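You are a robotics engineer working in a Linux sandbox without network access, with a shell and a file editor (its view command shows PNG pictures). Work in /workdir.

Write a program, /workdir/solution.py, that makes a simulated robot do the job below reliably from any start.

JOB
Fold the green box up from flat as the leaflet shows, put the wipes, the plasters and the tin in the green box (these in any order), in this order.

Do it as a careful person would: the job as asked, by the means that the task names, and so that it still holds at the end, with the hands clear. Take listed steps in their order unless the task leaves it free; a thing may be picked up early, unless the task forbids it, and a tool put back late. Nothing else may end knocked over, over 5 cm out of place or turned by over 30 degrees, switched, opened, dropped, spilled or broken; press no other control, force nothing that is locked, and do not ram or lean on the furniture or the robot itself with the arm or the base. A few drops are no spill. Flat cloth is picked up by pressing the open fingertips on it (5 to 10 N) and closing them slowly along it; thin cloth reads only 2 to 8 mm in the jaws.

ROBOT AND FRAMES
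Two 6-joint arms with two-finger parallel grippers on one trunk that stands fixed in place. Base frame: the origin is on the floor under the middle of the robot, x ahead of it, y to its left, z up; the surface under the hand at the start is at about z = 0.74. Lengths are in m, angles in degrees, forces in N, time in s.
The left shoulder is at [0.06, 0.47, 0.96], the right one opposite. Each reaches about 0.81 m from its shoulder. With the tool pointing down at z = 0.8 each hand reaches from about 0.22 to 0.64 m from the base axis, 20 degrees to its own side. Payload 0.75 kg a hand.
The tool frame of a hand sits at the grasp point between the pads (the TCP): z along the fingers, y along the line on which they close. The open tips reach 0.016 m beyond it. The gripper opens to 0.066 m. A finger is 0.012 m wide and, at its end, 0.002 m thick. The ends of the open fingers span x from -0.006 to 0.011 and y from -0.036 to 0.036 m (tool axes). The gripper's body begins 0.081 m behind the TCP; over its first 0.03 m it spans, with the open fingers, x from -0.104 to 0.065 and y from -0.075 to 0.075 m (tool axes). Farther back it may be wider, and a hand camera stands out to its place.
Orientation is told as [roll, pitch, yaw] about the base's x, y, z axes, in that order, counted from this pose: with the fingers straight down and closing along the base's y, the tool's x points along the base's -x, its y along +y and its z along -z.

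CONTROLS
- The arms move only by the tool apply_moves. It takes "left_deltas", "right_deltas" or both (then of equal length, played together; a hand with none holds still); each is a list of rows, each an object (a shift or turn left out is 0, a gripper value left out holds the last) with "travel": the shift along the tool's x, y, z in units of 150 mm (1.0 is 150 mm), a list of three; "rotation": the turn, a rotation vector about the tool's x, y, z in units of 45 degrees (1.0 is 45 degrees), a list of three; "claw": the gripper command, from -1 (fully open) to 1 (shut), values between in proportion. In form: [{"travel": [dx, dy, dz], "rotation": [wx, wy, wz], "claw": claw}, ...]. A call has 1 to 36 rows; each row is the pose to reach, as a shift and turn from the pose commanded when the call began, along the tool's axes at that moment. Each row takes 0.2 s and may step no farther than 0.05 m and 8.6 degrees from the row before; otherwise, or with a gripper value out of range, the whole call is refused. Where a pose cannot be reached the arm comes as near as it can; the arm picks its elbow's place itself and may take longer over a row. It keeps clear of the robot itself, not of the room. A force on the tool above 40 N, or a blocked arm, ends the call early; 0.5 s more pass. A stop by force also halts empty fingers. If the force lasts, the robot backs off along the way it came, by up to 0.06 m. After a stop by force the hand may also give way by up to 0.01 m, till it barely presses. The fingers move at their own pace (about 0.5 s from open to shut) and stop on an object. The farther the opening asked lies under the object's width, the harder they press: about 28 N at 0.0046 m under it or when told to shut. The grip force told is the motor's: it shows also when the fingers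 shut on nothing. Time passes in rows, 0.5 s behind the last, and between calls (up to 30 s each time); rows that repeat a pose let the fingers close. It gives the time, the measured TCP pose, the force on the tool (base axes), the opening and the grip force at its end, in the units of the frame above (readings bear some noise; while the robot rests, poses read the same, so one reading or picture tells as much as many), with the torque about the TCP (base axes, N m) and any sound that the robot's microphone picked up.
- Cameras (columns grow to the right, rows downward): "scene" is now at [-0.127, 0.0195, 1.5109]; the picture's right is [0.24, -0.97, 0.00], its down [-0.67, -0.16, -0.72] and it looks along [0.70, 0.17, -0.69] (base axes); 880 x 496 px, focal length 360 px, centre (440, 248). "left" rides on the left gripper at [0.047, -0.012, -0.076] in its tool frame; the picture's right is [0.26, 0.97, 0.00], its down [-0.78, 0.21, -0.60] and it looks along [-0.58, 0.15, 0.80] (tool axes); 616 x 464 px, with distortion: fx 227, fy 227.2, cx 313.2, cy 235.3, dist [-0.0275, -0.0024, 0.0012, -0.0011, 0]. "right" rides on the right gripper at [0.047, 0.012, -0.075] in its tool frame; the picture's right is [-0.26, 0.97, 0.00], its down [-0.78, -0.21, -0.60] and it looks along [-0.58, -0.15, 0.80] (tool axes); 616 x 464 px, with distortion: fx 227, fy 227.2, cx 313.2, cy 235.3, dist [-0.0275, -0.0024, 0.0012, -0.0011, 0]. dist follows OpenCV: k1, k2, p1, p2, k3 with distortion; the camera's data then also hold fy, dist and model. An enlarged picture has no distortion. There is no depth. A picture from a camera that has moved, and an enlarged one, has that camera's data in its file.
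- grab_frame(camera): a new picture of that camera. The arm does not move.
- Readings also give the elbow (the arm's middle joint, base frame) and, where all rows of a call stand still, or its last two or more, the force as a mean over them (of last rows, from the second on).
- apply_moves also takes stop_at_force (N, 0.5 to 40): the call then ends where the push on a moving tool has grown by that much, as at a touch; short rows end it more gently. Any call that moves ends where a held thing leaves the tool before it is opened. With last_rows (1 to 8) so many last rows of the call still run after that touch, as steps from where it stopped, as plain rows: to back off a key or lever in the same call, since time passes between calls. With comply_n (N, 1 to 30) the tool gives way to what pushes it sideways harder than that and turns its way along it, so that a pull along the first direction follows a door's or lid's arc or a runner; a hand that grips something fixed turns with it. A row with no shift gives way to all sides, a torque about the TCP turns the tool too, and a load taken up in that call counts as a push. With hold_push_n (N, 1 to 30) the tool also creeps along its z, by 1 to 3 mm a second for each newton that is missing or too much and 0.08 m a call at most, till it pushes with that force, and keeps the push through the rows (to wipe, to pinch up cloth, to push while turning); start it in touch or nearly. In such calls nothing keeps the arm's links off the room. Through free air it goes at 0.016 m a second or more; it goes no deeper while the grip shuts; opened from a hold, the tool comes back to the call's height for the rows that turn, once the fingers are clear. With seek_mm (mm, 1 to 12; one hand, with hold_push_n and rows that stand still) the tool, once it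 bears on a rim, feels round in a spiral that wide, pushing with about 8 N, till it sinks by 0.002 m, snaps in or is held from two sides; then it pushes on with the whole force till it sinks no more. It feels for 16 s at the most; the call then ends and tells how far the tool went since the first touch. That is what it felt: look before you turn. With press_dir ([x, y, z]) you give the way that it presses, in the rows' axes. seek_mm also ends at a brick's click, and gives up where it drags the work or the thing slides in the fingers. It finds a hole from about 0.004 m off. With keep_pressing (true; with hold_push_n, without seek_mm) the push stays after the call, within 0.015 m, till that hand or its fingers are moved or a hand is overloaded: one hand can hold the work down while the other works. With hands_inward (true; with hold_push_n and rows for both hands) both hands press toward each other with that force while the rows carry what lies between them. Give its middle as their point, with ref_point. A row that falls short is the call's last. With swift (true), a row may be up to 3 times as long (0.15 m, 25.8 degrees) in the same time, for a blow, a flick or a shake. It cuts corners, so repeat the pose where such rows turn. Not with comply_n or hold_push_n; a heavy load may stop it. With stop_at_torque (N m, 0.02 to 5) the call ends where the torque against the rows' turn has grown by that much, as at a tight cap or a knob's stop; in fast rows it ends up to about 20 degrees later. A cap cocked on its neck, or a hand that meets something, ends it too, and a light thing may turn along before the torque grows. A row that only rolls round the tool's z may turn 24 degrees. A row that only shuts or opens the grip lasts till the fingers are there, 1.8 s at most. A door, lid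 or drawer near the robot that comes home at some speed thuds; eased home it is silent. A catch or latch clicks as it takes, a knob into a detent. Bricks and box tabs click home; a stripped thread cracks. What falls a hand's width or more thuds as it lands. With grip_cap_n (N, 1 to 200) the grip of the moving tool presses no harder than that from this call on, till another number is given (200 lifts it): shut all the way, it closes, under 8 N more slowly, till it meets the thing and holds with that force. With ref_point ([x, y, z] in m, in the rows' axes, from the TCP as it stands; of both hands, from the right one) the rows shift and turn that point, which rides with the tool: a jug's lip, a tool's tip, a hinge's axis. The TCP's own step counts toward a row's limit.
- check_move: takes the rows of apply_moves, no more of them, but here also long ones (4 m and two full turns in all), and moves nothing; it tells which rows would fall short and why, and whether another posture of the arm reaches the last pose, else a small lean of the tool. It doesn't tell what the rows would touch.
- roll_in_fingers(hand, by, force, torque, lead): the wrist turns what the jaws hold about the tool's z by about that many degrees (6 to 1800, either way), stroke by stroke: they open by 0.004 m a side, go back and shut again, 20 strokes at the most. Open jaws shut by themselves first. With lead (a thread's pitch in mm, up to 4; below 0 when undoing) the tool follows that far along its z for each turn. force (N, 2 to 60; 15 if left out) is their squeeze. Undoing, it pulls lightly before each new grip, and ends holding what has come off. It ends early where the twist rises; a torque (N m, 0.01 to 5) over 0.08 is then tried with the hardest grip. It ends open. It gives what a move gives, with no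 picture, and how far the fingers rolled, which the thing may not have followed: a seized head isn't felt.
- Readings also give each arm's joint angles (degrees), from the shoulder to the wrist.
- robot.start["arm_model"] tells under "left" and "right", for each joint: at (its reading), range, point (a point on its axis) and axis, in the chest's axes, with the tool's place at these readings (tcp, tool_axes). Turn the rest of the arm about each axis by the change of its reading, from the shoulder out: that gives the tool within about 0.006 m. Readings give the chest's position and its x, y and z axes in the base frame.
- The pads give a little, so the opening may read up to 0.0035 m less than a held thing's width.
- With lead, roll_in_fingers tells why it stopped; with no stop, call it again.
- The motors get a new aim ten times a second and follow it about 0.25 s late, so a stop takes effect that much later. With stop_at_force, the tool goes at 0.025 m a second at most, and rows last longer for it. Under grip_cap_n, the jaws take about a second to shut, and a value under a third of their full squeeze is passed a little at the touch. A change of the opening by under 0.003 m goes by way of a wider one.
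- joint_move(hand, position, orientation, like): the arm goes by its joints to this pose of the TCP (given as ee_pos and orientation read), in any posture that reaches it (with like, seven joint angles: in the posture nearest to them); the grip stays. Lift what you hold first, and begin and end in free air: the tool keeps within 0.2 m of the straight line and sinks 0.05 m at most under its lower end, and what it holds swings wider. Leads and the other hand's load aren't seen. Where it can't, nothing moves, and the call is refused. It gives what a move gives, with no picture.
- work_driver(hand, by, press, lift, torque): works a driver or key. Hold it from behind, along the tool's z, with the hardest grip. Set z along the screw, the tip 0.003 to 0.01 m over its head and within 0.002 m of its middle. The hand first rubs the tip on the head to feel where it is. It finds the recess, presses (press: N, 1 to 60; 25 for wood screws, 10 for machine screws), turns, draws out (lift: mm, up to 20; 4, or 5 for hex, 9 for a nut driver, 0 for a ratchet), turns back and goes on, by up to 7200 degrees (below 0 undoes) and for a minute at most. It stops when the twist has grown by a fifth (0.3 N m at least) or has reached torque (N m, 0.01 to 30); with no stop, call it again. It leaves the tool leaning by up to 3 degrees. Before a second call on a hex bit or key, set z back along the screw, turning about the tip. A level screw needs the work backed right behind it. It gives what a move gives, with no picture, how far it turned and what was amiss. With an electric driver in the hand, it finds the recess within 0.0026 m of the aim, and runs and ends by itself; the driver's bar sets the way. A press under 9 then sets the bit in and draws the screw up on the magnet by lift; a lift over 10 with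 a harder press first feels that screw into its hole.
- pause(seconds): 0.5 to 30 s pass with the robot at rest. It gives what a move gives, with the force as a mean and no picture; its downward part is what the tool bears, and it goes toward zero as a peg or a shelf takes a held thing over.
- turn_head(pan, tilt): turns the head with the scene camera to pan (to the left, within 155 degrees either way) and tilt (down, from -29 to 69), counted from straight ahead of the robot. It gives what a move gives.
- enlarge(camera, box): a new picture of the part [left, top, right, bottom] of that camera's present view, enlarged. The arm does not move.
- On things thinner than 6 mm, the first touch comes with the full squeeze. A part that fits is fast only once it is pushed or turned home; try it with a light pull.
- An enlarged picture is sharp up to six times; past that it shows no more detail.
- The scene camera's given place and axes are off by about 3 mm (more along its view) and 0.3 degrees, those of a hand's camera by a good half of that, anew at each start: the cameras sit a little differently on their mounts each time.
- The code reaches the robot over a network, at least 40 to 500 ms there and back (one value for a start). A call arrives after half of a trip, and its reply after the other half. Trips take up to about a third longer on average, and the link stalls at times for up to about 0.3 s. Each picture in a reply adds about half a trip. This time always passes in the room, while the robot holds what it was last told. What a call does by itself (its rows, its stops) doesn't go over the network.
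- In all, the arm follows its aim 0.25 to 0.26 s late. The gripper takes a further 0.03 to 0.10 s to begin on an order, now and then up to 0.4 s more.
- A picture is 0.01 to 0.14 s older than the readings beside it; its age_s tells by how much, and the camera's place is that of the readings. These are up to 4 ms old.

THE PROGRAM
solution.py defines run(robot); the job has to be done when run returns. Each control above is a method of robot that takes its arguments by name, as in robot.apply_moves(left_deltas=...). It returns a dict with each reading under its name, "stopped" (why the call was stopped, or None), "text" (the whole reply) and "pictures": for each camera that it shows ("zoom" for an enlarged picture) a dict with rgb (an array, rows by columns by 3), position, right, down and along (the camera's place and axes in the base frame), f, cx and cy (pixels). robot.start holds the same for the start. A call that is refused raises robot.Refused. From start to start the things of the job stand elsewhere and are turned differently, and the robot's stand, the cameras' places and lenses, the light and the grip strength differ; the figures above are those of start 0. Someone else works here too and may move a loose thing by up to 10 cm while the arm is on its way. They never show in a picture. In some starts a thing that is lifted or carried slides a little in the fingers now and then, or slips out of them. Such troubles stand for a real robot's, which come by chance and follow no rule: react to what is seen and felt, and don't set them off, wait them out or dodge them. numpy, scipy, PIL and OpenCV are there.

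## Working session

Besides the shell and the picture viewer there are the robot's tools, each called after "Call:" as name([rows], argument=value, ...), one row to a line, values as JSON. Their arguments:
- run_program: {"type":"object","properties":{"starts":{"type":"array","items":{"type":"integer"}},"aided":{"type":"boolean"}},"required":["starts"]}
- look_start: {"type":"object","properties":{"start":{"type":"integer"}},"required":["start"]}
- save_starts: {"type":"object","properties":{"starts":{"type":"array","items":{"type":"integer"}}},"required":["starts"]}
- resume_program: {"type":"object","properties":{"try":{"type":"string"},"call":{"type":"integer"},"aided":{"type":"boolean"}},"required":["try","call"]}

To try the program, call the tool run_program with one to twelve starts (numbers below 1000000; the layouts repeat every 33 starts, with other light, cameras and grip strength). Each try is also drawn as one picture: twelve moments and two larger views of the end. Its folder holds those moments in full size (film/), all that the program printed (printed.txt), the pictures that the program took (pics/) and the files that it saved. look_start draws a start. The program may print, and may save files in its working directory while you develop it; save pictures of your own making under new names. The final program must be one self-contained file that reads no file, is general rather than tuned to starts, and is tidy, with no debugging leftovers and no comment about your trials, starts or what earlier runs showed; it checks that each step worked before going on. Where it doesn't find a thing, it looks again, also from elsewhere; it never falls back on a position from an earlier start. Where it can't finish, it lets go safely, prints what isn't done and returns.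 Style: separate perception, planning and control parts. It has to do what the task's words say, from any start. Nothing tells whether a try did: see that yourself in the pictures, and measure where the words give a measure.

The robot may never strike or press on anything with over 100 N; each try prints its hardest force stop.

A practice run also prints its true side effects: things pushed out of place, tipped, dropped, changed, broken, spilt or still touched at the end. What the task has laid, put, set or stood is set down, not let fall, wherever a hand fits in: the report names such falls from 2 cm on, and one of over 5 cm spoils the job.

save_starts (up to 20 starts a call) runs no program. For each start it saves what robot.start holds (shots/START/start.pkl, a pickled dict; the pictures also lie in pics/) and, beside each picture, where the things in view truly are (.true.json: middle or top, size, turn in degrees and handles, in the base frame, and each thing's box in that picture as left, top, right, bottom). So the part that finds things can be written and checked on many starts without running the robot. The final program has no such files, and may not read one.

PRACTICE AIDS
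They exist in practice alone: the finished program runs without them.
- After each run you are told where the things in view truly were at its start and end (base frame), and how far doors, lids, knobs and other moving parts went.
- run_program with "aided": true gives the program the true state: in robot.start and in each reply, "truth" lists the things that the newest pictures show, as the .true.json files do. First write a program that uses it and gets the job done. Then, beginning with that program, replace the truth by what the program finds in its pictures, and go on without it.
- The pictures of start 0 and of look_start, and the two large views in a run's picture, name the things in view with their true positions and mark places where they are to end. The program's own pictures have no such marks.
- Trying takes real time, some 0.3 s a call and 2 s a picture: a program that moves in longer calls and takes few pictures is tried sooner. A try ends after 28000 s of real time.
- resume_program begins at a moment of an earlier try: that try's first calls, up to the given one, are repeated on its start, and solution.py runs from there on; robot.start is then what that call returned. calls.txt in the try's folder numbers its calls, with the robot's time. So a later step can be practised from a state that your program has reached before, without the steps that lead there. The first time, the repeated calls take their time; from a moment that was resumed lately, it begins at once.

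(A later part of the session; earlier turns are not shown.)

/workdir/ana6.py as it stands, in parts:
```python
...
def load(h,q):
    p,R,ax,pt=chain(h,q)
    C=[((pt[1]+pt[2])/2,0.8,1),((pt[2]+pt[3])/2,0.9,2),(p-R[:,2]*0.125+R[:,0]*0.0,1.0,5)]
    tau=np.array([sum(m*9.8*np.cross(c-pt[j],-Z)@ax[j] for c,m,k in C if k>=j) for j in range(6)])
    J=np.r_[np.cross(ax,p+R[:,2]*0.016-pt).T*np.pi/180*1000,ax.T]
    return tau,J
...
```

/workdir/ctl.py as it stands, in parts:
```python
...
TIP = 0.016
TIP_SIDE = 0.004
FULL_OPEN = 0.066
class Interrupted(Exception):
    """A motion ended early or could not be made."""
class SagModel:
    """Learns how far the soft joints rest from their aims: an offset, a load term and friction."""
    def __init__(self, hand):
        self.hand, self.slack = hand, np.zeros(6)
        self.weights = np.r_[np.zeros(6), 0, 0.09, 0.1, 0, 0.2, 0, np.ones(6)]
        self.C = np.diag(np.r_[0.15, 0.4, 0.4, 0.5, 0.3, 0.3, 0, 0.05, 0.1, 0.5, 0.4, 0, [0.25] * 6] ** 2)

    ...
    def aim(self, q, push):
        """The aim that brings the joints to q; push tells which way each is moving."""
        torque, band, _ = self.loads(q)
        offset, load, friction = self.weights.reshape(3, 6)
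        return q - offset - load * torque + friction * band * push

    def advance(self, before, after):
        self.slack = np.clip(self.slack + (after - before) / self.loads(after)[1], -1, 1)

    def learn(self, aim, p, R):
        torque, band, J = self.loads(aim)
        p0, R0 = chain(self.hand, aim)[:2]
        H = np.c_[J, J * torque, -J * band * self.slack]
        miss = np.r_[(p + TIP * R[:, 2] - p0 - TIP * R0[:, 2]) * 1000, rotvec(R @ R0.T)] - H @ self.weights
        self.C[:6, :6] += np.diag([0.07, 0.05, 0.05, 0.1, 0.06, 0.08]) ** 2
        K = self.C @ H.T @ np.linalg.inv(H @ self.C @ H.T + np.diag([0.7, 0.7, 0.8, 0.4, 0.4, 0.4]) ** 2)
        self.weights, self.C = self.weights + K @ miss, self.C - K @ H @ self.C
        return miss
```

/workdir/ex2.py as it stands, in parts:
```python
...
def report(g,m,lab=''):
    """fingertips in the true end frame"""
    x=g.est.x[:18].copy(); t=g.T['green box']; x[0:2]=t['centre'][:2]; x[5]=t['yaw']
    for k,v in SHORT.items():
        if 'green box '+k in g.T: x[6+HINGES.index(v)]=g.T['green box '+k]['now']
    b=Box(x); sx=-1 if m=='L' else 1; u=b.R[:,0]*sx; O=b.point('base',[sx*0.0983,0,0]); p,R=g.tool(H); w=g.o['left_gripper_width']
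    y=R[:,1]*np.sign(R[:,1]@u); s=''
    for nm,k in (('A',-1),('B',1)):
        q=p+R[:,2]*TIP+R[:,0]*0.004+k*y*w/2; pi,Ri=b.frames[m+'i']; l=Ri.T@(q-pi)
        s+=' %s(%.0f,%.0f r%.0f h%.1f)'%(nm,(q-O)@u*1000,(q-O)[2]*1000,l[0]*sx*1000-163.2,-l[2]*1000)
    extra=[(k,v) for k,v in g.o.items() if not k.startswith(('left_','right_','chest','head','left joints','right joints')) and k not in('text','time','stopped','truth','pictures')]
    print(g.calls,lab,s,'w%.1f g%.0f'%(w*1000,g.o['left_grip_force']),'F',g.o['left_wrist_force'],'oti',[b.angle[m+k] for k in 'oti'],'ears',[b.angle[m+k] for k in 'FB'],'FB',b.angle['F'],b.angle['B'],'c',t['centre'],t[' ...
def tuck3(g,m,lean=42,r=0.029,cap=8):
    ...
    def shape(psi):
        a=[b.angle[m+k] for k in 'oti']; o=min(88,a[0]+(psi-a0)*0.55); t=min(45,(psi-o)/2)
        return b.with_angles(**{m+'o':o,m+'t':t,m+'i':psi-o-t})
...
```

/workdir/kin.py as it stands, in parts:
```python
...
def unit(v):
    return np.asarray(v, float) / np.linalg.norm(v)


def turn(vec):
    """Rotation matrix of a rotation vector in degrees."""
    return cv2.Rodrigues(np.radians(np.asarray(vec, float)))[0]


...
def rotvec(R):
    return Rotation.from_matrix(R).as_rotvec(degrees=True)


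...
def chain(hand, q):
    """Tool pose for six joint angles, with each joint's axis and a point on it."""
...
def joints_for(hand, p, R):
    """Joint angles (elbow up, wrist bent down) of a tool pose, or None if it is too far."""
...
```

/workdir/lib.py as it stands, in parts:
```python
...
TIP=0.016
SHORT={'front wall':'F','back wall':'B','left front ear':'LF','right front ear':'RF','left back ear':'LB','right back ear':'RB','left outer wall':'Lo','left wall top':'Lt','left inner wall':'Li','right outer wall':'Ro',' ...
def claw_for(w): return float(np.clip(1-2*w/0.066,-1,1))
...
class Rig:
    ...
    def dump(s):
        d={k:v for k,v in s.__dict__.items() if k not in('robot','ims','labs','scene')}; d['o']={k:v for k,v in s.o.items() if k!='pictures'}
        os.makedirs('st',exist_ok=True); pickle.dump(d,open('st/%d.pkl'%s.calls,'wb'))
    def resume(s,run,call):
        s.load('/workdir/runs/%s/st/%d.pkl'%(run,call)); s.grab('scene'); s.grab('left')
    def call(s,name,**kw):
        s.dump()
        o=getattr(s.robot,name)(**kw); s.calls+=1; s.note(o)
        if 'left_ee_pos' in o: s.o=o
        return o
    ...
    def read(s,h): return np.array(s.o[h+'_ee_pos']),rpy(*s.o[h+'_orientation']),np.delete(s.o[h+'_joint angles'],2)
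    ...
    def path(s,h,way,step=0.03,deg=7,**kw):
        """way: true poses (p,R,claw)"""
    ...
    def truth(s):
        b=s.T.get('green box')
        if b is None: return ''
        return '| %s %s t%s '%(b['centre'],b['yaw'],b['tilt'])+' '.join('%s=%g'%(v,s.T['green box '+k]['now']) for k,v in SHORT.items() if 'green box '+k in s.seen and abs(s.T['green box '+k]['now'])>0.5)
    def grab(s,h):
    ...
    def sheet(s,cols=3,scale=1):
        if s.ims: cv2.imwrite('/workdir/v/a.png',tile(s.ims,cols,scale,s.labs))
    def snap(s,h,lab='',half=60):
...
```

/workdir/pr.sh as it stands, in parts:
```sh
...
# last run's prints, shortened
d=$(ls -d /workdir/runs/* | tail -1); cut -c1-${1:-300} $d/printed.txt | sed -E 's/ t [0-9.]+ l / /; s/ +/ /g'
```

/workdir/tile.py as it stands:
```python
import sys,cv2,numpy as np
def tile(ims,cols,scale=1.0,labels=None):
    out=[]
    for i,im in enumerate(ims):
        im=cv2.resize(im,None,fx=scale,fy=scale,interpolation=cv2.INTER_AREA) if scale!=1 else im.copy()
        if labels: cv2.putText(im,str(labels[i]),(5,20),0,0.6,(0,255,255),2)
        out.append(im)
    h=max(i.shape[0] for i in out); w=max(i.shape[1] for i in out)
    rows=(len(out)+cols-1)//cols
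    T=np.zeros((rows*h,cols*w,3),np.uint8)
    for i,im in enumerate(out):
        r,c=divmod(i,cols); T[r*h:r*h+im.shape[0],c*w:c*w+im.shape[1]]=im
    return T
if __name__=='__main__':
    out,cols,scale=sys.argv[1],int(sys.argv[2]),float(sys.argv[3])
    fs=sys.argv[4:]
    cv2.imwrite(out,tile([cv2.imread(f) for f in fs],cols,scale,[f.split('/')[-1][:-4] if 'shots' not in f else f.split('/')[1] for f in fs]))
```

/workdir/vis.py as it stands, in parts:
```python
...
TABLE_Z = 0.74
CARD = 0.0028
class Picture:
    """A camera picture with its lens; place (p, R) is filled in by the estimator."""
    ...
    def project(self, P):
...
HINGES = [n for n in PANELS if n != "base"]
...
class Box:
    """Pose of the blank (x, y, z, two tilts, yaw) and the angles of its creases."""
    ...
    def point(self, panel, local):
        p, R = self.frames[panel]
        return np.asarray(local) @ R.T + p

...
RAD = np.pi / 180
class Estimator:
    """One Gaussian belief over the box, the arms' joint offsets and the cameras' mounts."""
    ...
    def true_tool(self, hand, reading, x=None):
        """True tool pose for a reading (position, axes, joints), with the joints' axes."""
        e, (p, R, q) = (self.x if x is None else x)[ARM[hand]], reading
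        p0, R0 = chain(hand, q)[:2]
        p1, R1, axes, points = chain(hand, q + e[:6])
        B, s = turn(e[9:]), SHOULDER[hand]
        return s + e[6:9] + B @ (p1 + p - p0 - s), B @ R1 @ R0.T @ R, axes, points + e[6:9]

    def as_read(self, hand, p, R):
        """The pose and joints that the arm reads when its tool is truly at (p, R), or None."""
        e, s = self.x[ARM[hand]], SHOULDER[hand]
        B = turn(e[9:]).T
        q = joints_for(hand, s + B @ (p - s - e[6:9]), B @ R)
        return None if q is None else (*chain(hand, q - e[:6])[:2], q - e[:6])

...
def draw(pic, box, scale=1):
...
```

```bash
cd /workdir
python3 - <<'E'
s=open('ctl.py').read()
s=s.replace("0, 0.09, 0.1, 0, 0.2, 0, np.ones(6)]","0, 0.13, 0.14, 0.45, 0.3, 0, np.ones(6)]")
s=s.replace("np.r_[0.15, 0.4, 0.4, 0.5, 0.3, 0.3, 0, 0.05, 0.1, 0.5, 0.4, 0, [0.25] * 6]","np.r_[[0.15] * 6, 0, 0.03, 0.05, 0.2, 0.2, 0, [0.25] * 6]")
s=s.replace("""        self.C[:6, :6] += np.diag([0.07, 0.05, 0.05, 0.1, 0.06, 0.08]) ** 2
""","""        if np.linalg.norm(miss[:3]) > 15:
            return miss
        self.C[:6, :6] += np.diag([0.06, 0.05, 0.05, 0.06, 0.06, 0.06]) ** 2
""")
s+='''

class Arm:
    """Moves one hand through true poses; a waypoint is (position, axes, opening or None)."""

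    def __init__(self, rig, hand):
        self.rig, self.hand, self.sag = rig, hand, SagModel(hand)
        self.aim = self.goal = None
        self.push, self.opening = np.zeros(6), FULL_OPEN

    def told(self, name):
        return self.rig.readings[f"{self.hand}_{name}"]

    @property
    def reading(self):
        return np.array(self.told("ee_pos")), rpy(*self.told("orientation")), np.delete(self.told("joint angles"), 2)

    @property
    def pose(self):
        return self.rig.belief.true_tool(self.hand, self.reading)[:2]

    @property
    def width(self):
        return self.told("gripper_width")

    def joints(self, p, R):
        found = self.rig.belief.as_read(self.hand, np.array(p, float), R)
        if found is None:
            raise Interrupted("out of reach")
        return found[2]

    def take_over(self):
        """Makes the robot's commanded pose a known one."""
        position, orientation = self.told("ee_pos"), self.told("orientation")
        self.rig.call("joint_move", hand=self.hand, position=position, orientation=orientation,
                      like=self.told("joint angles"))
        self.aim, self.goal = (np.array(position), rpy(*orientation)), self.pose

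    def follow(self, way, step=0.025, loaded=False, **options):
        """Goes along straight pieces; loaded tells that the hand ends bearing on something."""
        rows, (p0, R0) = [], self.goal
        for p, R, opening in way:
            w = rotvec(R0.T @ R)
            n = int(max(1, np.ceil(np.linalg.norm(p - p0) / step), np.ceil(np.linalg.norm(w) / 6)))
            rows += [(self.joints(p0 + (p - p0) * t, R0 @ turn(w * t)), opening) for t in np.arange(1, n + 1) / n]
            p0, R0 = p, R
        self.goal = p0, R0
        self.play(rows, loaded, options)

    def go(self, p, R, opening=None, **options):
        self.follow([(p, R, opening)], **options)

    def swing(self, p, R, opening=None):
        """Goes to a pose by turning all joints evenly."""
        q0, q1 = self.joints(*self.goal), self.joints(p, R)
        n = 1
        while True:
            qs = np.linspace(q0, q1, n + 1)
            poses = [chain(self.hand, q) for q in qs]
            if all(np.linalg.norm(a[0] - b[0]) < 0.035 and np.linalg.norm(rotvec(a[1].T @ b[1])) < 6.8 for a, b in zip(poses, poses[1:])):
                break
            n += 1 + n // 6
        self.goal = p, R
        self.play([(q, opening) for q in qs[1:]], False, {})

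    def settle(self, within=0.001, tries=2):
        for _ in range(tries):
            (p, R), (p0, R0) = self.pose, self.goal
            if np.linalg.norm(p + TIP * R[:, 2] - p0 - TIP * R0[:, 2]) < within:
                return
            self.go(*self.goal)

    def play(self, rows, loaded, options):
        last, aims = joints_for(self.hand, *self.reading[:2]), []
        last = self.reading[2] if last is None else last
        for q, opening in rows:
            self.push, last = np.clip(self.push + (q - last) / 0.1, -1, 1), q
            if opening is not None and (abs(opening - self.opening) > 0.0031 or opening in (0, FULL_OPEN)):
                self.opening = opening
            aims.append((self.sag.aim(q, self.push), self.opening))
        for first in range(0, len(aims), 36):
            self.send(aims[first:first + 36], options)
        if not loaded:
            self.miss = self.sag.learn(aims[-1][0], *self.reading[:2])

    def send(self, aims, options):
        (p0, R0), rows, before = self.aim, [], joints_for(self.hand, *self.aim)
        for q, opening in aims:
            p, R = chain(self.hand, q)[:2]
            rows.append({"travel": list(R0.T @ (p - p0) / 0.15), "rotation": list(rotvec(R0.T @ R) / 45),
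                         "claw": float(np.clip(1 - 2 * opening / FULL_OPEN, -1, 1))})
            self.sag.advance(q if before is None else before, q)
            before = q
        reply = self.rig.call("apply_moves", **{self.hand + "_deltas": rows}, **options)
        self.aim = p, R
        if reply["stopped"]:
            self.aim, self.goal = self.reading[:2], self.pose
            raise Interrupted(reply["stopped"])
        short = [key for key in reply if "reach" in key]
        if short:
            self.take_over()
            raise Interrupted(f"{short[0]}: {reply[short[0]]}")


class Rig:
    """The robot with its latest readings, its two arms and the belief about where things are."""

    def __init__(self, robot):
        self.robot, self.readings, self.belief = robot, robot.start, Estimator()
        self.arms = {hand: Arm(self, hand) for hand in SHOULDER}

    def call(self, name, **arguments):
        reply = getattr(self.robot, name)(**arguments)
        if "left_ee_pos" in reply:
            self.readings = reply
        return reply

    def picture(self, camera):
        data = self.call("grab_frame", camera=camera)["pictures"][camera]
        if camera == "scene":
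            self.overview = Picture(data, camera)
            return self.overview
        return Picture(data, camera, self.arms[camera].reading)

    def close_up(self, point, half):
        """An enlarged picture from the scene camera around a point."""
        u, v = self.overview.project(np.array(point))
        rows, columns = self.overview.light.shape
        wide = half * columns / rows
        u, v = np.clip(u, wide, columns - wide), np.clip(v, half, rows - half)
        box = [int(u - wide), int(v - half), int(u + wide), int(v + half)]
        return Picture(self.call("enlarge", camera="scene", box=box)["pictures"]["zoom"], "scene")
'''
open('ctl.py','w').write(s)
E
cat > dev.py <<'E'
"""dev harness: truth, logs, resume"""
import os,pickle,traceback
from ctl import *
import ctl
from tile import tile
np.set_printoptions(precision=4,suppress=True,linewidth=200,legacy='1.25')
SHORT={'front wall':'F','back wall':'B','left front ear':'LF','right front ear':'RF','left back ear':'LB','right back ear':'RB','left outer wall':'Lo','left wall top':'Lt','left inner wall':'Li','right outer wall':'Ro','right wall top':'Rt','right inner wall':'Ri'}
class Spy:
    def __init__(s,robot):
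        s.robot=robot; s.start=robot.start; s.Refused=robot.Refused; s.T={}; s.calls=0; s.ims=[]; s.labs=[]; s.state=None; s.seen=[]; s.note(robot.start); s.extra=''; s.fresh={}
    def note(s,o):
        s.seen=[t['name'] for t in o.get('truth',[])]
        for t in o.get('truth',[]): s.T[t['name']]=t
    def dump(s):
        if s.state is None: return
        os.makedirs('st',exist_ok=True)
        pickle.dump((s.state(),s.T),open('st/%d.pkl'%s.calls,'wb'))
    def __getattr__(s,name):
        f=getattr(s.robot,name)
        def call(**kw):
            s.dump(); o=f(**kw); s.calls+=1; s.note(o)
            if 'left_ee_pos' in o:
                s.time=o['time']
                e=[(k,v) for k,v in o.items() if not k.startswith(('left','right','chest','head','stops so')) and k not in('text','time','stopped','truth','pictures')]
                if e: print('  !!',s.calls,str(e)[:200])
            return o
        return call
    def box(s):
        t=s.T['green box']; x=np.r_[t['centre'][:2],TABLE_Z+CARD/2,0,0,t['yaw'],np.zeros(12)]
        for k,v in SHORT.items():
            if 'green box '+k in s.T: x[6+HINGES.index(v)]=s.T['green box '+k]['now']
        return Box(x)
    def truth(s):
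        b=s.T.get('green box')
        if b is None: return ''
        return '| %s %s t%s '%(b['centre'],b['yaw'],b['tilt'])+' '.join('%s=%g'%(v,s.T['green box '+k]['now']) for k,v in SHORT.items() if 'green box '+k in s.seen and abs(s.T['green box '+k]['now'])>0.5)
    def keep(s,pic,lab='',box=None):
        im=draw(pic,box) if box is not None else np.ascontiguousarray(pic.rgb[...,::-1])
        if im.shape[1]>700: im=im[16:480,132:748]
        s.ims.append(im); s.labs.append('%d %s'%(s.calls,lab))
    def sheet(s,cols=4,scale=0.6):
        if s.ims:
            im=tile(s.ims,cols,scale,s.labs); cv2.imwrite('/workdir/v/a.png',im); cv2.imwrite('sheet.png',im)
def rig_state(g):
    return dict(belief=g.belief,arms={h:{k:v for k,v in a.__dict__.items() if k!='rig'} for h,a in g.arms.items()},readings={k:v for k,v in g.readings.items() if k!='pictures'})
def make(robot,run=None,call=None,old=False):
    spy=Spy(robot); g=Rig(spy)
    if run:
        d=pickle.load(open('/workdir/runs/%s/st/%d.pkl'%(run,call),'rb')); spy.calls=call
        if old: g.belief=d['est']; spy.T=d['T']; g.readings=d['o']; g.arms['left'].opening=d['o']['left_gripper_width']
        else:
            d,spy.T=d; g.belief=d['belief']; g.readings=d['readings']
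            for h,a in d['arms'].items(): g.arms[h].__dict__.update(a)
        g.picture('scene')
    spy.state=lambda:rig_state(g)
    if old or not run: g.arms['left'].take_over()
    return spy,g
def snap(g,lab,hand='left',half=60):
    s=g.robot; s.keep(g.close_up(s.box().p+[0,0,.03],half),lab)
    if hand: s.keep(g.picture(hand),lab)
def lerp(a,b,n): return [tuple(np.array(a,float)+(np.array(b)-np.array(a))*(i+1)/n) for i in range(n)]
def frame(z,y):
    z=unit(z); y=unit(y-z*(y@z)); return np.c_[np.cross(y,z),y,z]
def report(g,m,lab=''):
    s=g.robot; b=s.box(); arm=g.arms['left']; sx=-1 if m=='L' else 1; u=b.R[:,0]*sx; O=b.point('base',[sx*0.0983,0,0]); p,R=arm.pose; w=arm.width
    y=R[:,1]*np.sign(R[:,1]@u); out=''
    for nm,k in (('A',-1),('B',1)):
        q=p+R[:,2]*TIP+R[:,0]*0.004+k*y*w/2; pi,Ri=b.frames[m+'i']; l=Ri.T@(q-pi)
        out+=' %s(%.0f,%.0f r%.0f h%.1f)'%(nm,(q-O)@u*1000,(q-O)[2]*1000,l[0]*sx*1000-163.2,-l[2]*1000)
    e=(p-arm.goal[0])*1000; t=s.T['green box']
    print(s.calls,lab,out,'e %.1f %.1f'%(e@u,e[2]),'w%.1f g%.0f'%(w*1000,arm.told('grip_force')),'Fz',arm.told('wrist_force')[2],'oti',*[b.angle[m+k] for k in 'oti'],'ear',b.angle[m+'F'],'FB',b.angle['F'],b.angle['B'],'c',t['centre'],t['yaw'],t['tilt'])
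E
cat > ex3.py <<'E'
from dev import *
def best_flip(poses):
    c=[]
    for f in (0,1):
        qs=[joints_for('left',p,R@rot(Z,180*f)) for p,R in poses]
        if any(q is None for q in qs): c.append(999); continue
        qs=np.array(qs); c.append(np.abs(qs[:,5]).max()+(500 if np.abs(np.diff(qs[:,5])).max()>180 else 0))
    return int(np.argmin(c))
def tuck4(g,m,lean=42,r=29,cap=8,snaps=()):
    arm=g.arms['left']; b=g.robot.box(); sx=-1 if m=='L' else 1; a0=sum(b.angle[m+k] for k in 'oti')
    u=b.R[:,0]*sx; axis=np.cross(u,Z); O=b.point('base',[sx*0.0983,0,0])
    def tip(psi):
        o=min(90,b.angle[m+'o']+(psi-a0)*0.55); t=min(48,(psi-o)*0.55); d=lambda a:np.array([np.cos(a*RAD),np.sin(a*RAD)])
        return 58*d(o)+6.9*d(o+t)+r*d(psi)
    Rv=frame(-Z,u)
    def hold(side,x,z,roll,w):
        Q=rot(axis,roll); R=Q@Rv
        return O+u*x/1000+Z*z/1000-side*Q@u*w/2000-R[:,2]*TIP-R[:,0]*TIP_SIDE,R,w/1000
    if best_flip([hold(0,*tip(a),min(a-90,lean),0)[:2] for a in (a0,90,160)]): Rv=Rv@rot(Z,180)
    def seg(side,*keys):
        way=[]
        for a,c in zip(keys,keys[1:]):
            k=int(max(2,abs(c[3]-a[3])//3.2,abs(c[2]-a[2])//5,np.hypot(c[0]-a[0],c[1]-a[1])//4))
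            way+=[hold(side,*v) for v in lerp(a,c,k)]
        return way
    def run(lab,way,**kw):
        arm.follow(way,loaded=True,**kw); report(g,m,lab)
        if lab in snaps: snap(g,lab)
    p,R,_=hold(0,*tip(a0),a0-90,0)
    arm.swing(p-R[:,2]*0.06,R,0.03); arm.go(p,R); arm.settle(); report(g,m,'at')
    run('grasp',[(p,R,0)],grip_cap_n=cap)
    run('up',[hold(0,*tip(a),min(a-90,lean),0) for a in np.linspace(a0,150,20)[1:]])
    x,z=tip(150); arm.opening=0.004
    run('cock',seg(1,(x+1,z+1,lean,7.5),(-35,69,lean,24)))
    run('held',seg(1,(-35,69,lean,24),(-35,69,15,40),(-35,69,-27,40)))
    run('closed',seg(1,(-35,69,-27,40),(-35,69,-27,3)))
    run('open',seg(-1,(-38,69,-27,3),(-38,69,0,3),(-38,69,0,60)))
    run('over',seg(-1,(-38,69,0,60),(-38,69,-26,60),(-38,68,-28,46)))
    keys=[]
    for psi,roll in ((180,-26),(200,-20),(220,-14),(240,-8),(255,-3)):
        x,z=-8+32*np.cos(psi*RAD),62+32*np.sin(psi*RAD); keys.append((x,z,roll,(2.5-x)/np.cos(roll*RAD)))
    run('down',seg(-1,(-38,68,-28,46),*keys[:3]),grip_cap_n=12)
    run('down2',seg(-1,*keys[2:]))
    p,R,_=hold(0,-3.5,29,0,0)
    run('shut',[(p,R,0)])
    for dz in (0.003,0.006,0.009): run('push%g'%dz,[(p-Z*dz,R,0)])
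    run('hard',[(p-Z*0.006,R,0)],grip_cap_n=200)
    run('free',[(p-Z*0.004,R,0.03)])
    run('free2',[(p,R,0.06)])
    run('end',[(p+Z*0.08,R,0.06)])
E
cat > solution.py <<'E'
import os,sys
sys.path.insert(0,"/workdir")
from ex3 import *
def run(robot):
    spy,g=make(robot,'020_start9',260,old=True); g.picture('left')
    try: tuck4(g,'R',snaps=('shut','end'))
    except Interrupted as e: print('INT',str(e)[:100]); report(g,'R'); snap(g,'int')
    finally: spy.dump(); spy.sheet()
E
```

```text
(no output)
```

Call:
resume_program(try="020_start9", call=260, aided=true)

```text
start 9: the program ran to its end; ended at 453 s after 17 calls; force stops 0; side effects: gift right side is still touched; gift right inner is still touched; picture: runs/026_start9/film.png
truly, at the start (base frame, m): green box middle [0.352, 0.179, 0.741], turned -60.0 degrees; wipes middle [0.447, -0.154, 0.762], turned -46.0 degrees; green box inside top [0.356, 0.181, 0.743], turned -60.0 degrees; plasters middle [0.501, -0.095, 0.759], turned -42.0 degrees; tin middle [0.555, -0.036, 0.761], turned -42.0 degrees; green box front wall middle [0.273, 0.134, 0.741], turned to 0.0 degrees (shut 90.0, open 0.0); green box right front ear middle [0.335, 0.028, 0.741], turned to 0.0 degrees (shut 90.0, open 0.0); green box left outer wall middle [0.289, 0.289, 0.741], turned to 0.0 degrees (shut 90.0, open 0.0); green box left front ear middle [0.214, 0.24, 0.741], turned to 0.0 degrees (shut 90.0, open 0.0); green box right inner wall middle [0.447, 0.012, 0.741], turned to 0.0 degrees (shut 90.0, open 0.0); green box back wall middle [0.431, 0.224, 0.741], turned to 0.0 degrees (shut 90.0, open 0.0); small bamboo board middle [0.504, -0.091, 0.743], turned -42.0 degrees; green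 box left wall top middle [0.273, 0.317, 0.741], turned to 0.0 degrees (shut 90.0, open 0.0); green box right wall top middle [0.431, 0.04, 0.741], turned to 0.0 degrees (shut 90.0, open 0.0); green box right outer wall middle [0.415, 0.068, 0.741], turned to 0.0 degrees (shut 90.0, open 0.0); green box left back ear middle [0.369, 0.329, 0.741], turned to 0.0 degrees (shut 90.0, open 0.0)
truly, at the end (base frame, m): green box middle [0.402, 0.274, 0.741], turned -124.0 degrees; wipes middle [0.447, -0.154, 0.762], turned -46.0 degrees; green box inside top [0.405, 0.272, 0.743], turned -124.0 degrees; plasters middle [0.501, -0.095, 0.759], turned -42.0 degrees; tin middle [0.555, -0.036, 0.761], turned -42.0 degrees; green box right wall top middle [0.346, 0.193, 0.802], turned to 51.5 degrees (shut 90.0, open 0.0); green box right inner wall middle [0.361, 0.215, 0.788], turned to 74.4 degrees (shut 90.0, open 0.0); green box right outer wall middle [0.346, 0.192, 0.771], turned to 87.4 degrees (shut 90.0, open 0.0); green box right front ear middle [0.314, 0.218, 0.775], turned to 88.8 degrees (shut 90.0, open 0.0); green box back wall middle [0.458, 0.236, 0.77], turned to 77.4 degrees (shut 90.0, open 0.0); green box front wall middle [0.346, 0.312, 0.77], turned to 77.4 degrees (shut 90.0, open 0.0); green box left back ear middle [0.494, 0.335, 0.774], turned to 74.2 degrees (shut 90.0, open 0.0); green box left front ear middle [0.425, 0.381, 0.774], turned to 77.2 degrees (shut 90.0, open 0.0); green box left outer wall middle [0.474, 0.379, 0.742], turned to 0.0 degrees (shut 90.0, open 0.0); green box left wall top middle [0.492, 0.406, 0.742], turned to 0.0 degrees (shut 90.0, open 0.0); green box left inner wall middle [0.51, 0.432, 0.742], turned to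 0.1 degrees (shut 90.0, open 0.0)
truly, parts that move: green box front wall turns from 90 (shut) to 0 (open) degrees: 0 at the start, 0 to 77.4 on the way, 77.4 at the end; green box right front ear turns from 90 (shut) to 0 (open) degrees: 0 at the start, 0 to 103.8 on the way, 88.8 at the end; green box left outer wall turns from 90 (shut) to 0 (open) degrees: 0 at the start, 0 to 0.1 on the way, 0 at the end; green box left front ear turns from 90 (shut) to 0 (open) degrees: 0 at the start, 0 to 77.4 on the way, 77.2 at the end; green box right inner wall turns from 90 (shut) to 0 (open) degrees: 0 at the start, 0 to 74.7 on the way, 74.4 at the end; green box back wall turns from 90 (shut) to 0 (open) degrees: 0 at the start, 0 to 77.4 on the way, 77.4 at the end; green box left wall top turns from 90 (shut) to 0 (open) degrees: 0 at the start, 0 to 0.1 on the way, 0 at the end; green box right wall top turns from 90 (shut) to 0 (open) degrees: 0 at the start, 0 to 69.4 on the way, 51.5 at the end
267 at  A(54,76 r27 h-15.6) B(76,55 r27 h14.6) e -1.4 -0.9 w30.2 g0 Fz -3.6 oti 43.9 1.1 1.2 ear 74.2 FB 75.9 74.6 c [0.4, 0.275, 0.741] -124.0 0
268 grasp  A(62,71 r30 h-6.8) B(72,62 r30 h6.3) e 0.4 0.8 w13.1 g0 Fz -2.3 oti 43.9 1.1 1.2 ear 74.2 FB 75.9 74.6 c [0.4, 0.275, 0.741] -124.0 0
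269 up  A(-30,81 r32 h-3.3) B(-27,83 r31 h0.7) e 0.3 3.7 w4.0 g10 Fz 8.0 oti 88.7 40.5 11.8 ear 91.1 FB 74.8 74.1 c [0.402, 0.274, 0.741] -124.0 0
270 cock  A(-56,50 r35 h-35.5) B(-28,76 r24 h1.3) e 1.1 1.8 w38.6 g1 Fz 2.5 oti 92.4 48.3 8.6 ear 99.9 FB 75.0 75.0 c [0.403, 0.274, 0.741] -124.0 0
271 held  A(-67,89 r64 h4.8) B(-31,71 r24 h0.9) e 2.5 2.2 w40.3 g0 Fz 3.0 oti 93.6 54.0 11.2 ear 103.8 FB 75.4 75.4 c [0.403, 0.274, 0.741] -124.0 0
272 closed  A(-37,72 r31 h1.4) B(-35,71 r29 h1.1) e -0.8 1.9 w1.9 g0 Fz 3.6 oti 91.8 59.5 11.0 ear 101.6 FB 75.6 75.6 c [0.402, 0.275, 0.741] -125.0 0
273 open  A(-38,70 r36 h1.3) B(22,70 r-23 h15.3) e -0.9 1.4 w60.4 g0 Fz 2.0 oti 86.9 68.3 11.5 ear 93.1 FB 76.9 76.8 c [0.402, 0.275, 0.741] -125.0 0
274 over  A(-36,70 r35 h0.7) B(5,48 r-10 h-10.4) e 1.3 2.0 w46.7 g0 Fz 3.4 oti 85.5 69.4 11.0 ear 90.4 FB 77.0 77.0 c [0.402, 0.275, 0.741] -125.0 0
  !! 275 [('stopped in row 6 (left hand)', 'the held thing left the tool; the commanded pose is now the measured one')]
INT stopped in row 6 (left hand): the held thing left the tool; the commanded pose is now the measured o
275   A(-32,45 r34 h1.1) B(3,36 r10 h-24.8) e 0.0 0.0 w35.3 g3 Fz 1.6 oti 87.4 51.1 74.7 ear 88.8 FB 77.3 77.3 c [0.402, 0.274, 0.741] -125.0 0
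```

```bash
cd /workdir; cat pr.sh; cat runs/$(ls runs | tail -1)/printed.txt | cut -c1-200 | head -12
```

```text
#!/bin/bash
# last run's prints, shortened
d=$(ls -d /workdir/runs/* | tail -1); cut -c1-${1:-300} $d/printed.txt | sed -E 's/ t [0-9.]+ l / /; s/ +/ /g'
267 at  A(54,76 r27 h-15.6) B(76,55 r27 h14.6) e -1.4 -0.9 w30.2 g0 Fz -3.6 oti 43.9 1.1 1.2 ear 74.2 FB 75.9 74.6 c [0.4, 0.275, 0.741] -124.0 0
268 grasp  A(62,71 r30 h-6.8) B(72,62 r30 h6.3) e 0.4 0.8 w13.1 g0 Fz -2.3 oti 43.9 1.1 1.2 ear 74.2 FB 75.9 74.6 c [0.4, 0.275, 0.741] -124.0 0
269 up  A(-30,81 r32 h-3.3) B(-27,83 r31 h0.7) e 0.3 3.7 w4.0 g10 Fz 8.0 oti 88.7 40.5 11.8 ear 91.1 FB 74.8 74.1 c [0.402, 0.274, 0.741] -124.0 0
270 cock  A(-56,50 r35 h-35.5) B(-28,76 r24 h1.3) e 1.1 1.8 w38.6 g1 Fz 2.5 oti 92.4 48.3 8.6 ear 99.9 FB 75.0 75.0 c [0.403, 0.274, 0.741] -124.0 0
271 held  A(-67,89 r64 h4.8) B(-31,71 r24 h0.9) e 2.5 2.2 w40.3 g0 Fz 3.0 oti 93.6 54.0 11.2 ear 103.8 FB 75.4 75.4 c [0.403, 0.274, 0.741] -124.0 0
272 closed  A(-37,72 r31 h1.4) B(-35,71 r29 h1.1) e -0.8 1.9 w1.9 g0 Fz 3.6 oti 91.8 59.5 11.0 ear 101.6 FB 75.6 75.6 c [0.402, 0.275, 0.741] -125.0 0
273 open  A(-38,70 r36 h1.3) B(22,70 r-23 h15.3) e -0.9 1.4 w60.4 g0 Fz 2.0 oti 86.9 68.3 11.5 ear 93.1 FB 76.9 76.8 c [0.402, 0.275, 0.741] -125.0 0
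274 over  A(-36,70 r35 h0.7) B(5,48 r-10 h-10.4) e 1.3 2.0 w46.7 g0 Fz 3.4 oti 85.5 69.4 11.0 ear 90.4 FB 77.0 77.0 c [0.402, 0.275, 0.741] -125.0 0
  !! 275 [('stopped in row 6 (left hand)', 'the held thing left the tool; the commanded pose is now the measured one')]
INT stopped in row 6 (left hand): the held thing left the tool; the commanded pose is now the measured o
275   A(-32,45 r34 h1.1) B(3,36 r10 h-24.8) e 0.0 0.0 w35.3 g3 Fz 1.6 oti 87.4 51.1 74.7 ear 88.8 FB 77.3 77.3 c [0.402, 0.274, 0.741] -125.0 0
```

```bash
cd /workdir
python3 - <<'E'
s=open('ctl.py').read()
old=s[s.index("        for first in range(0, len(aims), 36):"):s.index("        if not loaded:")]
s=s.replace(old,"""        done = 0
        while done < len(aims):
            done += self.send(aims[done:done + 36], options, loaded)
""")
s=s.replace("def send(self, aims, options):\n",'def send(self, aims, options, loaded):\n        """Plays up to 36 aims and returns how many of them are done."""\n')
s=s.replace("""            self.aim, self.goal = self.reading[:2], self.pose
            raise""","""            self.aim = self.reading[:2]
            if loaded and "left the tool" in reply["stopped"]:
                row = re.search(r"row (\\d+)", reply["stopped"])
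                return max(1, int(row.group(1)) - 1) if row else len(aims)
            self.goal = self.pose
            raise""")
s=s.replace("""            raise Interrupted(f"{short[0]}: {reply[short[0]]}")
""","""            raise Interrupted(f"{short[0]}: {reply[short[0]]}")
        return len(aims)

    def grip(self, opening, force=200):
        \"\"\"Opens or shuts the jaws with the arm at rest.\"\"\"
        self.opening = opening
        row = {"claw": float(np.clip(1 - 2 * opening / FULL_OPEN, -1, 1))}
        if self.rig.call("apply_moves", **{self.hand + "_deltas": [row]}, grip_cap_n=force)["stopped"]:
            self.aim = self.reading[:2]
        return self.width
""")
s="import re\n"+s
open('ctl.py','w').write(s)
s=open('ex3.py').read()
s=s.replace("run('grasp',[(p,R,0)],grip_cap_n=cap)","arm.grip(0,cap); report(g,m,'grasp')")
s=s.replace("run('shut',[(p,R,0)])","run('mid',[(p,R,None)]); arm.grip(0,12); report(g,m,'shut'); snap(g,'shut')")
s=s.replace("run('hard',[(p-Z*0.006,R,0)],grip_cap_n=200)","arm.grip(0); report(g,m,'hard')")
s=s.replace("//3.2","//4")
open('ex3.py','w').write(s)
E
cat > pr.sh <<'E'
#!/bin/bash
d=$(ls -d /workdir/runs/* | tail -1); cut -c1-${1:-220} $d/printed.txt | head -${2:-1000}
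E
```

```text
(no output)
```

Call:
resume_program(try="020_start9", call=260, aided=true)

```text
start 9: the program ran to its end; ended at 466 s after 29 calls; force stops 0; side effects: none; picture: runs/027_start9/film.png
truly, at the start (base frame, m): green box middle [0.352, 0.179, 0.741], turned -60.0 degrees; wipes middle [0.447, -0.154, 0.762], turned -46.0 degrees; green box inside top [0.356, 0.181, 0.743], turned -60.0 degrees; plasters middle [0.501, -0.095, 0.759], turned -42.0 degrees; tin middle [0.555, -0.036, 0.761], turned -42.0 degrees; green box front wall middle [0.273, 0.134, 0.741], turned to 0.0 degrees (shut 90.0, open 0.0); green box right front ear middle [0.335, 0.028, 0.741], turned to 0.0 degrees (shut 90.0, open 0.0); green box left outer wall middle [0.289, 0.289, 0.741], turned to 0.0 degrees (shut 90.0, open 0.0); green box left front ear middle [0.214, 0.24, 0.741], turned to 0.0 degrees (shut 90.0, open 0.0); green box right inner wall middle [0.447, 0.012, 0.741], turned to 0.0 degrees (shut 90.0, open 0.0); green box back wall middle [0.431, 0.224, 0.741], turned to 0.0 degrees (shut 90.0, open 0.0); small bamboo board middle [0.504, -0.091, 0.743], turned -42.0 degrees; green box left wall top middle [0.273, 0.317, 0.741], turned to 0.0 degrees (shut 90.0, open 0.0); green box right wall top middle [0.431, 0.04, 0.741], turned to 0.0 degrees (shut 90.0, open 0.0); green box right outer wall middle [0.415, 0.068, 0.741], turned to 0.0 degrees (shut 90.0, open 0.0); green box left back ear middle [0.369, 0.329, 0.741], turned to 0.0 degrees (shut 90.0, open 0.0)
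truly, at the end (base frame, m): green box middle [0.4, 0.276, 0.742], turned -125.0 degrees; wipes middle [0.447, -0.154, 0.762], turned -46.0 degrees; green box inside top [0.403, 0.274, 0.743], turned -125.0 degrees; plasters middle [0.501, -0.095, 0.759], turned -42.0 degrees; tin middle [0.555, -0.036, 0.761], turned -42.0 degrees; green box right inner wall middle [0.339, 0.189, 0.805], turned to 67.0 degrees (shut 90.0, open 0.0); green box right wall top middle [0.324, 0.167, 0.791], turned to 38.4 degrees (shut 90.0, open 0.0); green box right back ear middle [0.376, 0.172, 0.773], turned to 79.9 degrees (shut 90.0, open 0.0); green box right front ear middle [0.312, 0.217, 0.773], turned to 81.0 degrees (shut 90.0, open 0.0); green box right outer wall middle [0.334, 0.181, 0.765], turned to 52.7 degrees (shut 90.0, open 0.0); green box back wall middle [0.454, 0.239, 0.77], turned to 80.4 degrees (shut 90.0, open 0.0); green box front wall middle [0.346, 0.314, 0.77], turned to 81.8 degrees (shut 90.0, open 0.0); green box left back ear middle [0.491, 0.338, 0.773], turned to 74.1 degrees (shut 90.0, open 0.0); green box left front ear middle [0.425, 0.382, 0.773], turned to 77.1 degrees (shut 90.0, open 0.0); green box left outer wall middle [0.472, 0.381, 0.742], turned to -0.0 degrees (shut 90.0, open 0.0); green box left wall top middle [0.491, 0.408, 0.742], turned to 0.3 degrees (shut 90.0, open 0.0)
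truly, parts that move: green box front wall turns from 90 (shut) to 0 (open) degrees: 0 at the start, 0 to 82.2 on the way, 81.8 at the end; green box right front ear turns from 90 (shut) to 0 (open) degrees: 0 at the start, 0 to 104.4 on the way, 81 at the end; green box left outer wall turns from 90 (shut) to 0 (open) degrees: 0 at the start, 0 to 0.2 on the way, -0 at the end; green box left front ear turns from 90 (shut) to 0 (open) degrees: 0 at the start, 0 to 77.4 on the way, 77.1 at the end; green box right inner wall turns from 90 (shut) to 0 (open) degrees: 0 at the start, 0 to 119.7 on the way, 67 at the end; green box back wall turns from 90 (shut) to 0 (open) degrees: 0 at the start, 0 to 82.2 on the way, 80.4 at the end; green box left wall top turns from 90 (shut) to 0 (open) degrees: 0 at the start, 0 to 0.3 on the way, 0.3 at the end; green box right wall top turns from 90 (shut) to 0 (open) degrees: 0 at the start, 0 to 70.5 on the way, 38.4 at the end
.0 w3.3 g10 Fz 8.7 oti 92.1 34.0 13.8 ear 97.0 FB 74.8 74.1 c [0.401, 0.271, 0.741] -125.0 0
270 cock  A(-49,55 r35 h-21.3) B(-31,72 r24 h1.1) e 2.9 2.5 w24.9 g2 Fz 4.2 oti 93.6 50.7 13.7 ear 103.2 FB 74.8 74.6 c [0.403, 0.274, 0.741] -125.0 0
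271 held  A(-67,89 r63 h5.1) B(-31,71 r23 h0.9) e 2.5 1.8 w39.9 g0 Fz 3.3 oti 93.8 53.2 12.1 ear 104.4 FB 75.0 75.0 c [0.404, 0.274, 0.741] -125.0 0
272 closed  A(-35,71 r27 h1.4) B(-35,71 r27 h1.4) e -0.0 1.4 w0.0 g1 Fz 3.3 oti 92.9 57.9 11.3 ear 103.5 FB 75.7 75.7 c [0.403, 0.275, 0.741] -125.0 0
273 open  A(-37,69 r35 h1.3) B(22,69 r-23 h13.6) e -1.1 0.3 w59.8 g0 Fz 2.5 oti 86.6 69.0 12.6 ear 92.4 FB 77.5 77.4 c [0.403, 0.275, 0.741] -125.0 0
274 over  A(-37,69 r36 h1.0) B(6,46 r-11 h-12.1) e 0.9 0.6 w48.5 g0 Fz 2.7 oti 85.7 70.5 11.5 ear 90.9 FB 77.5 77.5 c [0.403, 0.275, 0.741] -125.0 0
275 down  A(-32,45 r34 h1.1) B(4,36 r8 h-25.6) e -0.0 3.6 w37.4 g0 Fz 3.3 oti 87.1 55.3 68.7 ear 88.8 FB 77.8 77.8 c [0.403, 0.274, 0.741] -125.0 0
276 down2  A(-25,37 r34 h0.6) B(2,35 r18 h-21.4) e -3.2 5.6 w27.1 g9 Fz 3.0 oti 88.5 47.3 95.6 ear 89.2 FB 78.2 78.2 c [0.402, 0.272, 0.742] -125.0 0
277 mid  A(-23,35 r34 h1.1) B(1,35 r21 h-19.1) e -3.2 6.3 w24.1 g11 Fz 16.0 oti 88.8 45.3 102.7 ear 89.3 FB 78.6 78.6 c [0.4, 0.27, 0.741] -124.0 0
278 shut  A(-21,34 r34 h1.3) B(1,34 r23 h-18.4) e -2.4 4.9 w22.4 g10 Fz 11.7 oti 89.1 45.4 106.9 ear 89.3 FB 79.2 79.2 c [0.4, 0.27, 0.741] -124.0 0
281 push0.003  A(-17,31 r34 h1.1) B(1,31 r27 h-15.9) e -0.4 5.4 w18.1 g10 Fz 13.0 oti 89.3 49.8 110.7 ear 89.4 FB 80.3 80.3 c [0.4, 0.27, 0.741] -124.0 0
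282 push0.006  A(-15,29 r35 h1.6) B(1,29 r31 h-13.4) e 0.7 5.8 w15.4 g10 Fz 13.8 oti 89.5 54.7 112.5 ear 89.5 FB 81.1 81.1 c [0.4, 0.27, 0.741] -124.0 0
283 push0.009  A(-12,26 r36 h1.6) B(1,26 r35 h-11.2) e 2.0 5.9 w12.9 g9 Fz 13.2 oti 89.7 58.6 114.0 ear 89.5 FB 81.6 81.6 c [0.4, 0.27, 0.741] -124.0 0
284 hard  A(-7,24 r37 h0.9) B(1,24 r37 h-7.3) e 3.0 4.2 w8.2 g31 Fz 13.5 oti 90.4 59.9 119.7 ear 90.0 FB 82.1 82.1 c [0.401, 0.271, 0.742] -124.0 0
285 free  A(-29,24 r46 h2.1) B(2,24 r30 h-24.1) e -0.3 -1.1 w30.4 g1 Fz -0.3 oti 88.2 52.1 99.2 ear 89.2 FB 82.2 82.2 c [0.395, 0.267, 0.742] -125.0 0
286 free2  A(-34,28 r52 h-42.0) B(27,28 r-6 h-28.7) e -0.7 -0.8 w60.2 g0 Fz -1.9 oti 61.1 38.5 67.4 ear 83.4 FB 82.1 80.7 c [0.4, 0.276, 0.742] -125.0 0
287 end  A(-33,108 r84 h26.0) B(27,108 r28 h48.4) e -0.0 -0.6 w60.2 g0 Fz -2.4 oti 52.7 38.4 67.0 ear 81.0 FB 81.8 80.4 c [0.4, 0.276, 0.742] -125.0 0
```

```bash
cd /workdir
cat > solution.py <<'E'
import os,sys
sys.path.insert(0,"/workdir")
from ex3 import *
def run(robot):
    spy,g=make(robot,'027_start9',284); g.picture('left'); arm=g.arms['left']
    try:
        p,R=arm.goal
        for dz in (2,4,6,8,10,12,14):
            arm.follow([(p-Z*dz/1000,R,0)],loaded=True); report(g,'R',dz)
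        snap(g,'pushed')
        p,R=arm.pose; arm.follow([(p,R,0)],loaded=True); report(g,'R','relax')
        arm.grip(0.03); report(g,'R','open'); snap(g,'open')
    except Interrupted as e: print('INT',str(e)[:100]); report(g,'R'); snap(g,'int')
    finally: spy.dump(); spy.sheet(2,1)
E
```

```text
(no output)
```

Call:
resume_program(try="027_start9", call=284, aided=true)

```text
start 9: the program ran to its end; ended at 473 s after 15 calls; force stops 0; side effects: gift right inner is still touched; picture: runs/028_start9/film.png
truly, at the start (base frame, m): green box middle [0.352, 0.179, 0.741], turned -60.0 degrees; wipes middle [0.447, -0.154, 0.762], turned -46.0 degrees; green box inside top [0.356, 0.181, 0.743], turned -60.0 degrees; plasters middle [0.501, -0.095, 0.759], turned -42.0 degrees; tin middle [0.555, -0.036, 0.761], turned -42.0 degrees; green box front wall middle [0.273, 0.134, 0.741], turned to 0.0 degrees (shut 90.0, open 0.0); green box right front ear middle [0.335, 0.028, 0.741], turned to 0.0 degrees (shut 90.0, open 0.0); green box left outer wall middle [0.289, 0.289, 0.741], turned to 0.0 degrees (shut 90.0, open 0.0); green box left front ear middle [0.214, 0.24, 0.741], turned to 0.0 degrees (shut 90.0, open 0.0); green box right inner wall middle [0.447, 0.012, 0.741], turned to 0.0 degrees (shut 90.0, open 0.0); green box back wall middle [0.431, 0.224, 0.741], turned to 0.0 degrees (shut 90.0, open 0.0); small bamboo board middle [0.504, -0.091, 0.743], turned -42.0 degrees; green box left wall top middle [0.273, 0.317, 0.741], turned to 0.0 degrees (shut 90.0, open 0.0); green box right wall top middle [0.431, 0.04, 0.741], turned to 0.0 degrees (shut 90.0, open 0.0); green box right outer wall middle [0.415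, 0.068, 0.741], turned to 0.0 degrees (shut 90.0, open 0.0); green box left back ear middle [0.369, 0.329, 0.741], turned to 0.0 degrees (shut 90.0, open 0.0)
truly, at the end (base frame, m): green box middle [0.397, 0.267, 0.742], turned -124.0 degrees; wipes middle [0.447, -0.154, 0.762], turned -46.0 degrees; green box inside top [0.401, 0.264, 0.743], turned -124.0 degrees; plasters middle [0.501, -0.095, 0.759], turned -42.0 degrees; tin middle [0.555, -0.036, 0.761], turned -42.0 degrees; green box right inner wall middle [0.352, 0.2, 0.779], turned to 99.6 degrees (shut 90.0, open 0.0); green box right outer wall middle [0.341, 0.185, 0.771], turned to 88.2 degrees (shut 90.0, open 0.0); green box right wall top middle [0.343, 0.186, 0.802], turned to 52.8 degrees (shut 90.0, open 0.0); green box right front ear middle [0.312, 0.209, 0.773], turned to 89.2 degrees (shut 90.0, open 0.0); green box back wall middle [0.451, 0.23, 0.77], turned to 82.6 degrees (shut 90.0, open 0.0); green box front wall middle [0.343, 0.303, 0.77], turned to 82.6 degrees (shut 90.0, open 0.0); green box left back ear middle [0.487, 0.329, 0.772], turned to 74.1 degrees (shut 90.0, open 0.0); green box left front ear middle [0.422, 0.372, 0.772], turned to 77.1 degrees (shut 90.0, open 0.0); green box left outer wall middle [0.469, 0.372, 0.742], turned to -0.0 degrees (shut 90.0, open 0.0); green box left wall top middle [0.487, 0.399, 0.741], turned to 0.0 degrees (shut 90.0, open 0.0); green box left inner wall middle [0.505, 0.425, 0.742], turned to 0.1 degrees (shut 90.0, open 0.0)
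truly, parts that move: green box front wall turns from 90 (shut) to 0 (open) degrees: 0 at the start, 0 to 82.6 on the way, 82.6 at the end; green box right front ear turns from 90 (shut) to 0 (open) degrees: 0 at the start, 0 to 104.4 on the way, 89.2 at the end; green box left outer wall turns from 90 (shut) to 0 (open) degrees: 0 at the start, 0 to 0.1 on the way, -0 at the end; green box left front ear turns from 90 (shut) to 0 (open) degrees: 0 at the start, 0 to 77.4 on the way, 77.1 at the end; green box right inner wall turns from 90 (shut) to 0 (open) degrees: 0 at the start, 0 to 119.7 on the way, 99.6 at the end; green box back wall turns from 90 (shut) to 0 (open) degrees: 0 at the start, 0 to 82.6 on the way, 82.6 at the end; green box left wall top turns from 90 (shut) to 0 (open) degrees: 0 at the start, 0 to 0.1 on the way, 0 at the end; green box right wall top turns from 90 (shut) to 0 (open) degrees: 0 at the start, 0 to 70.5 on the way, 52.8 at the end
287 2  A(-7,24 r37 h0.9) B(1,24 r37 h-7.1) e 1.8 1.4 w8.0 g31 Fz 2.8 oti 90.4 59.8 119.7 ear 90.0 FB 82.3 82.3 c [0.4, 0.273, 0.742] -125.0 0
288 4  A(-7,24 r37 h1.0) B(1,24 r37 h-7.0) e 0.8 3.4 w8.0 g31 Fz 15.0 oti 90.4 60.2 119.4 ear 90.0 FB 82.4 82.3 c [0.4, 0.274, 0.741] -124.0 0
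289 6  A(-7,24 r37 h1.0) B(1,24 r37 h-7.0) e 0.8 5.3 w8.0 g31 Fz 21.1 oti 90.4 60.3 119.2 ear 90.0 FB 82.4 82.4 c [0.4, 0.274, 0.742] -124.0 0
290 8  A(-8,24 r37 h1.1) B(0,24 r37 h-6.9) e 0.8 7.3 w8.0 g31 Fz 22.0 oti 90.4 60.5 119.1 ear 90.0 FB 82.4 82.4 c [0.4, 0.274, 0.742] -124.0 0
291 10  A(-8,24 r37 h1.9) B(-0,24 r37 h-6.1) e 0.8 9.1 w8.0 g31 Fz 24.2 oti 90.4 60.7 118.9 ear 90.0 FB 82.5 82.5 c [0.4, 0.273, 0.742] -124.0 0
292 12  A(-7,24 r37 h1.1) B(1,24 r37 h-6.9) e 1.1 11.0 w8.0 g30 Fz 30.7 oti 90.4 61.4 118.3 ear 89.9 FB 82.5 82.5 c [0.401, 0.273, 0.742] -124.0 0
293 14  A(-7,24 r37 h1.0) B(1,24 r37 h-7.0) e 1.1 13.0 w8.0 g31 Fz 30.2 oti 90.4 61.5 118.1 ear 89.9 FB 82.6 82.5 c [0.401, 0.273, 0.742] -124.0 0
296 relax  A(-7,24 r37 h0.8) B(1,24 r37 h-7.2) e 0.2 0.1 w8.0 g31 Fz 13.2 oti 90.3 61.8 117.8 ear 89.9 FB 82.6 82.6 c [0.401, 0.273, 0.742] -124.0 0
297 open  A(-26,24 r44 h1.4) B(4,24 r30 h-25.1) e -0.5 0.3 w30.3 g0 Fz 0.2 oti 88.2 52.8 99.7 ear 89.2 FB 82.6 82.6 c [0.397, 0.267, 0.742] -124.0 0
```

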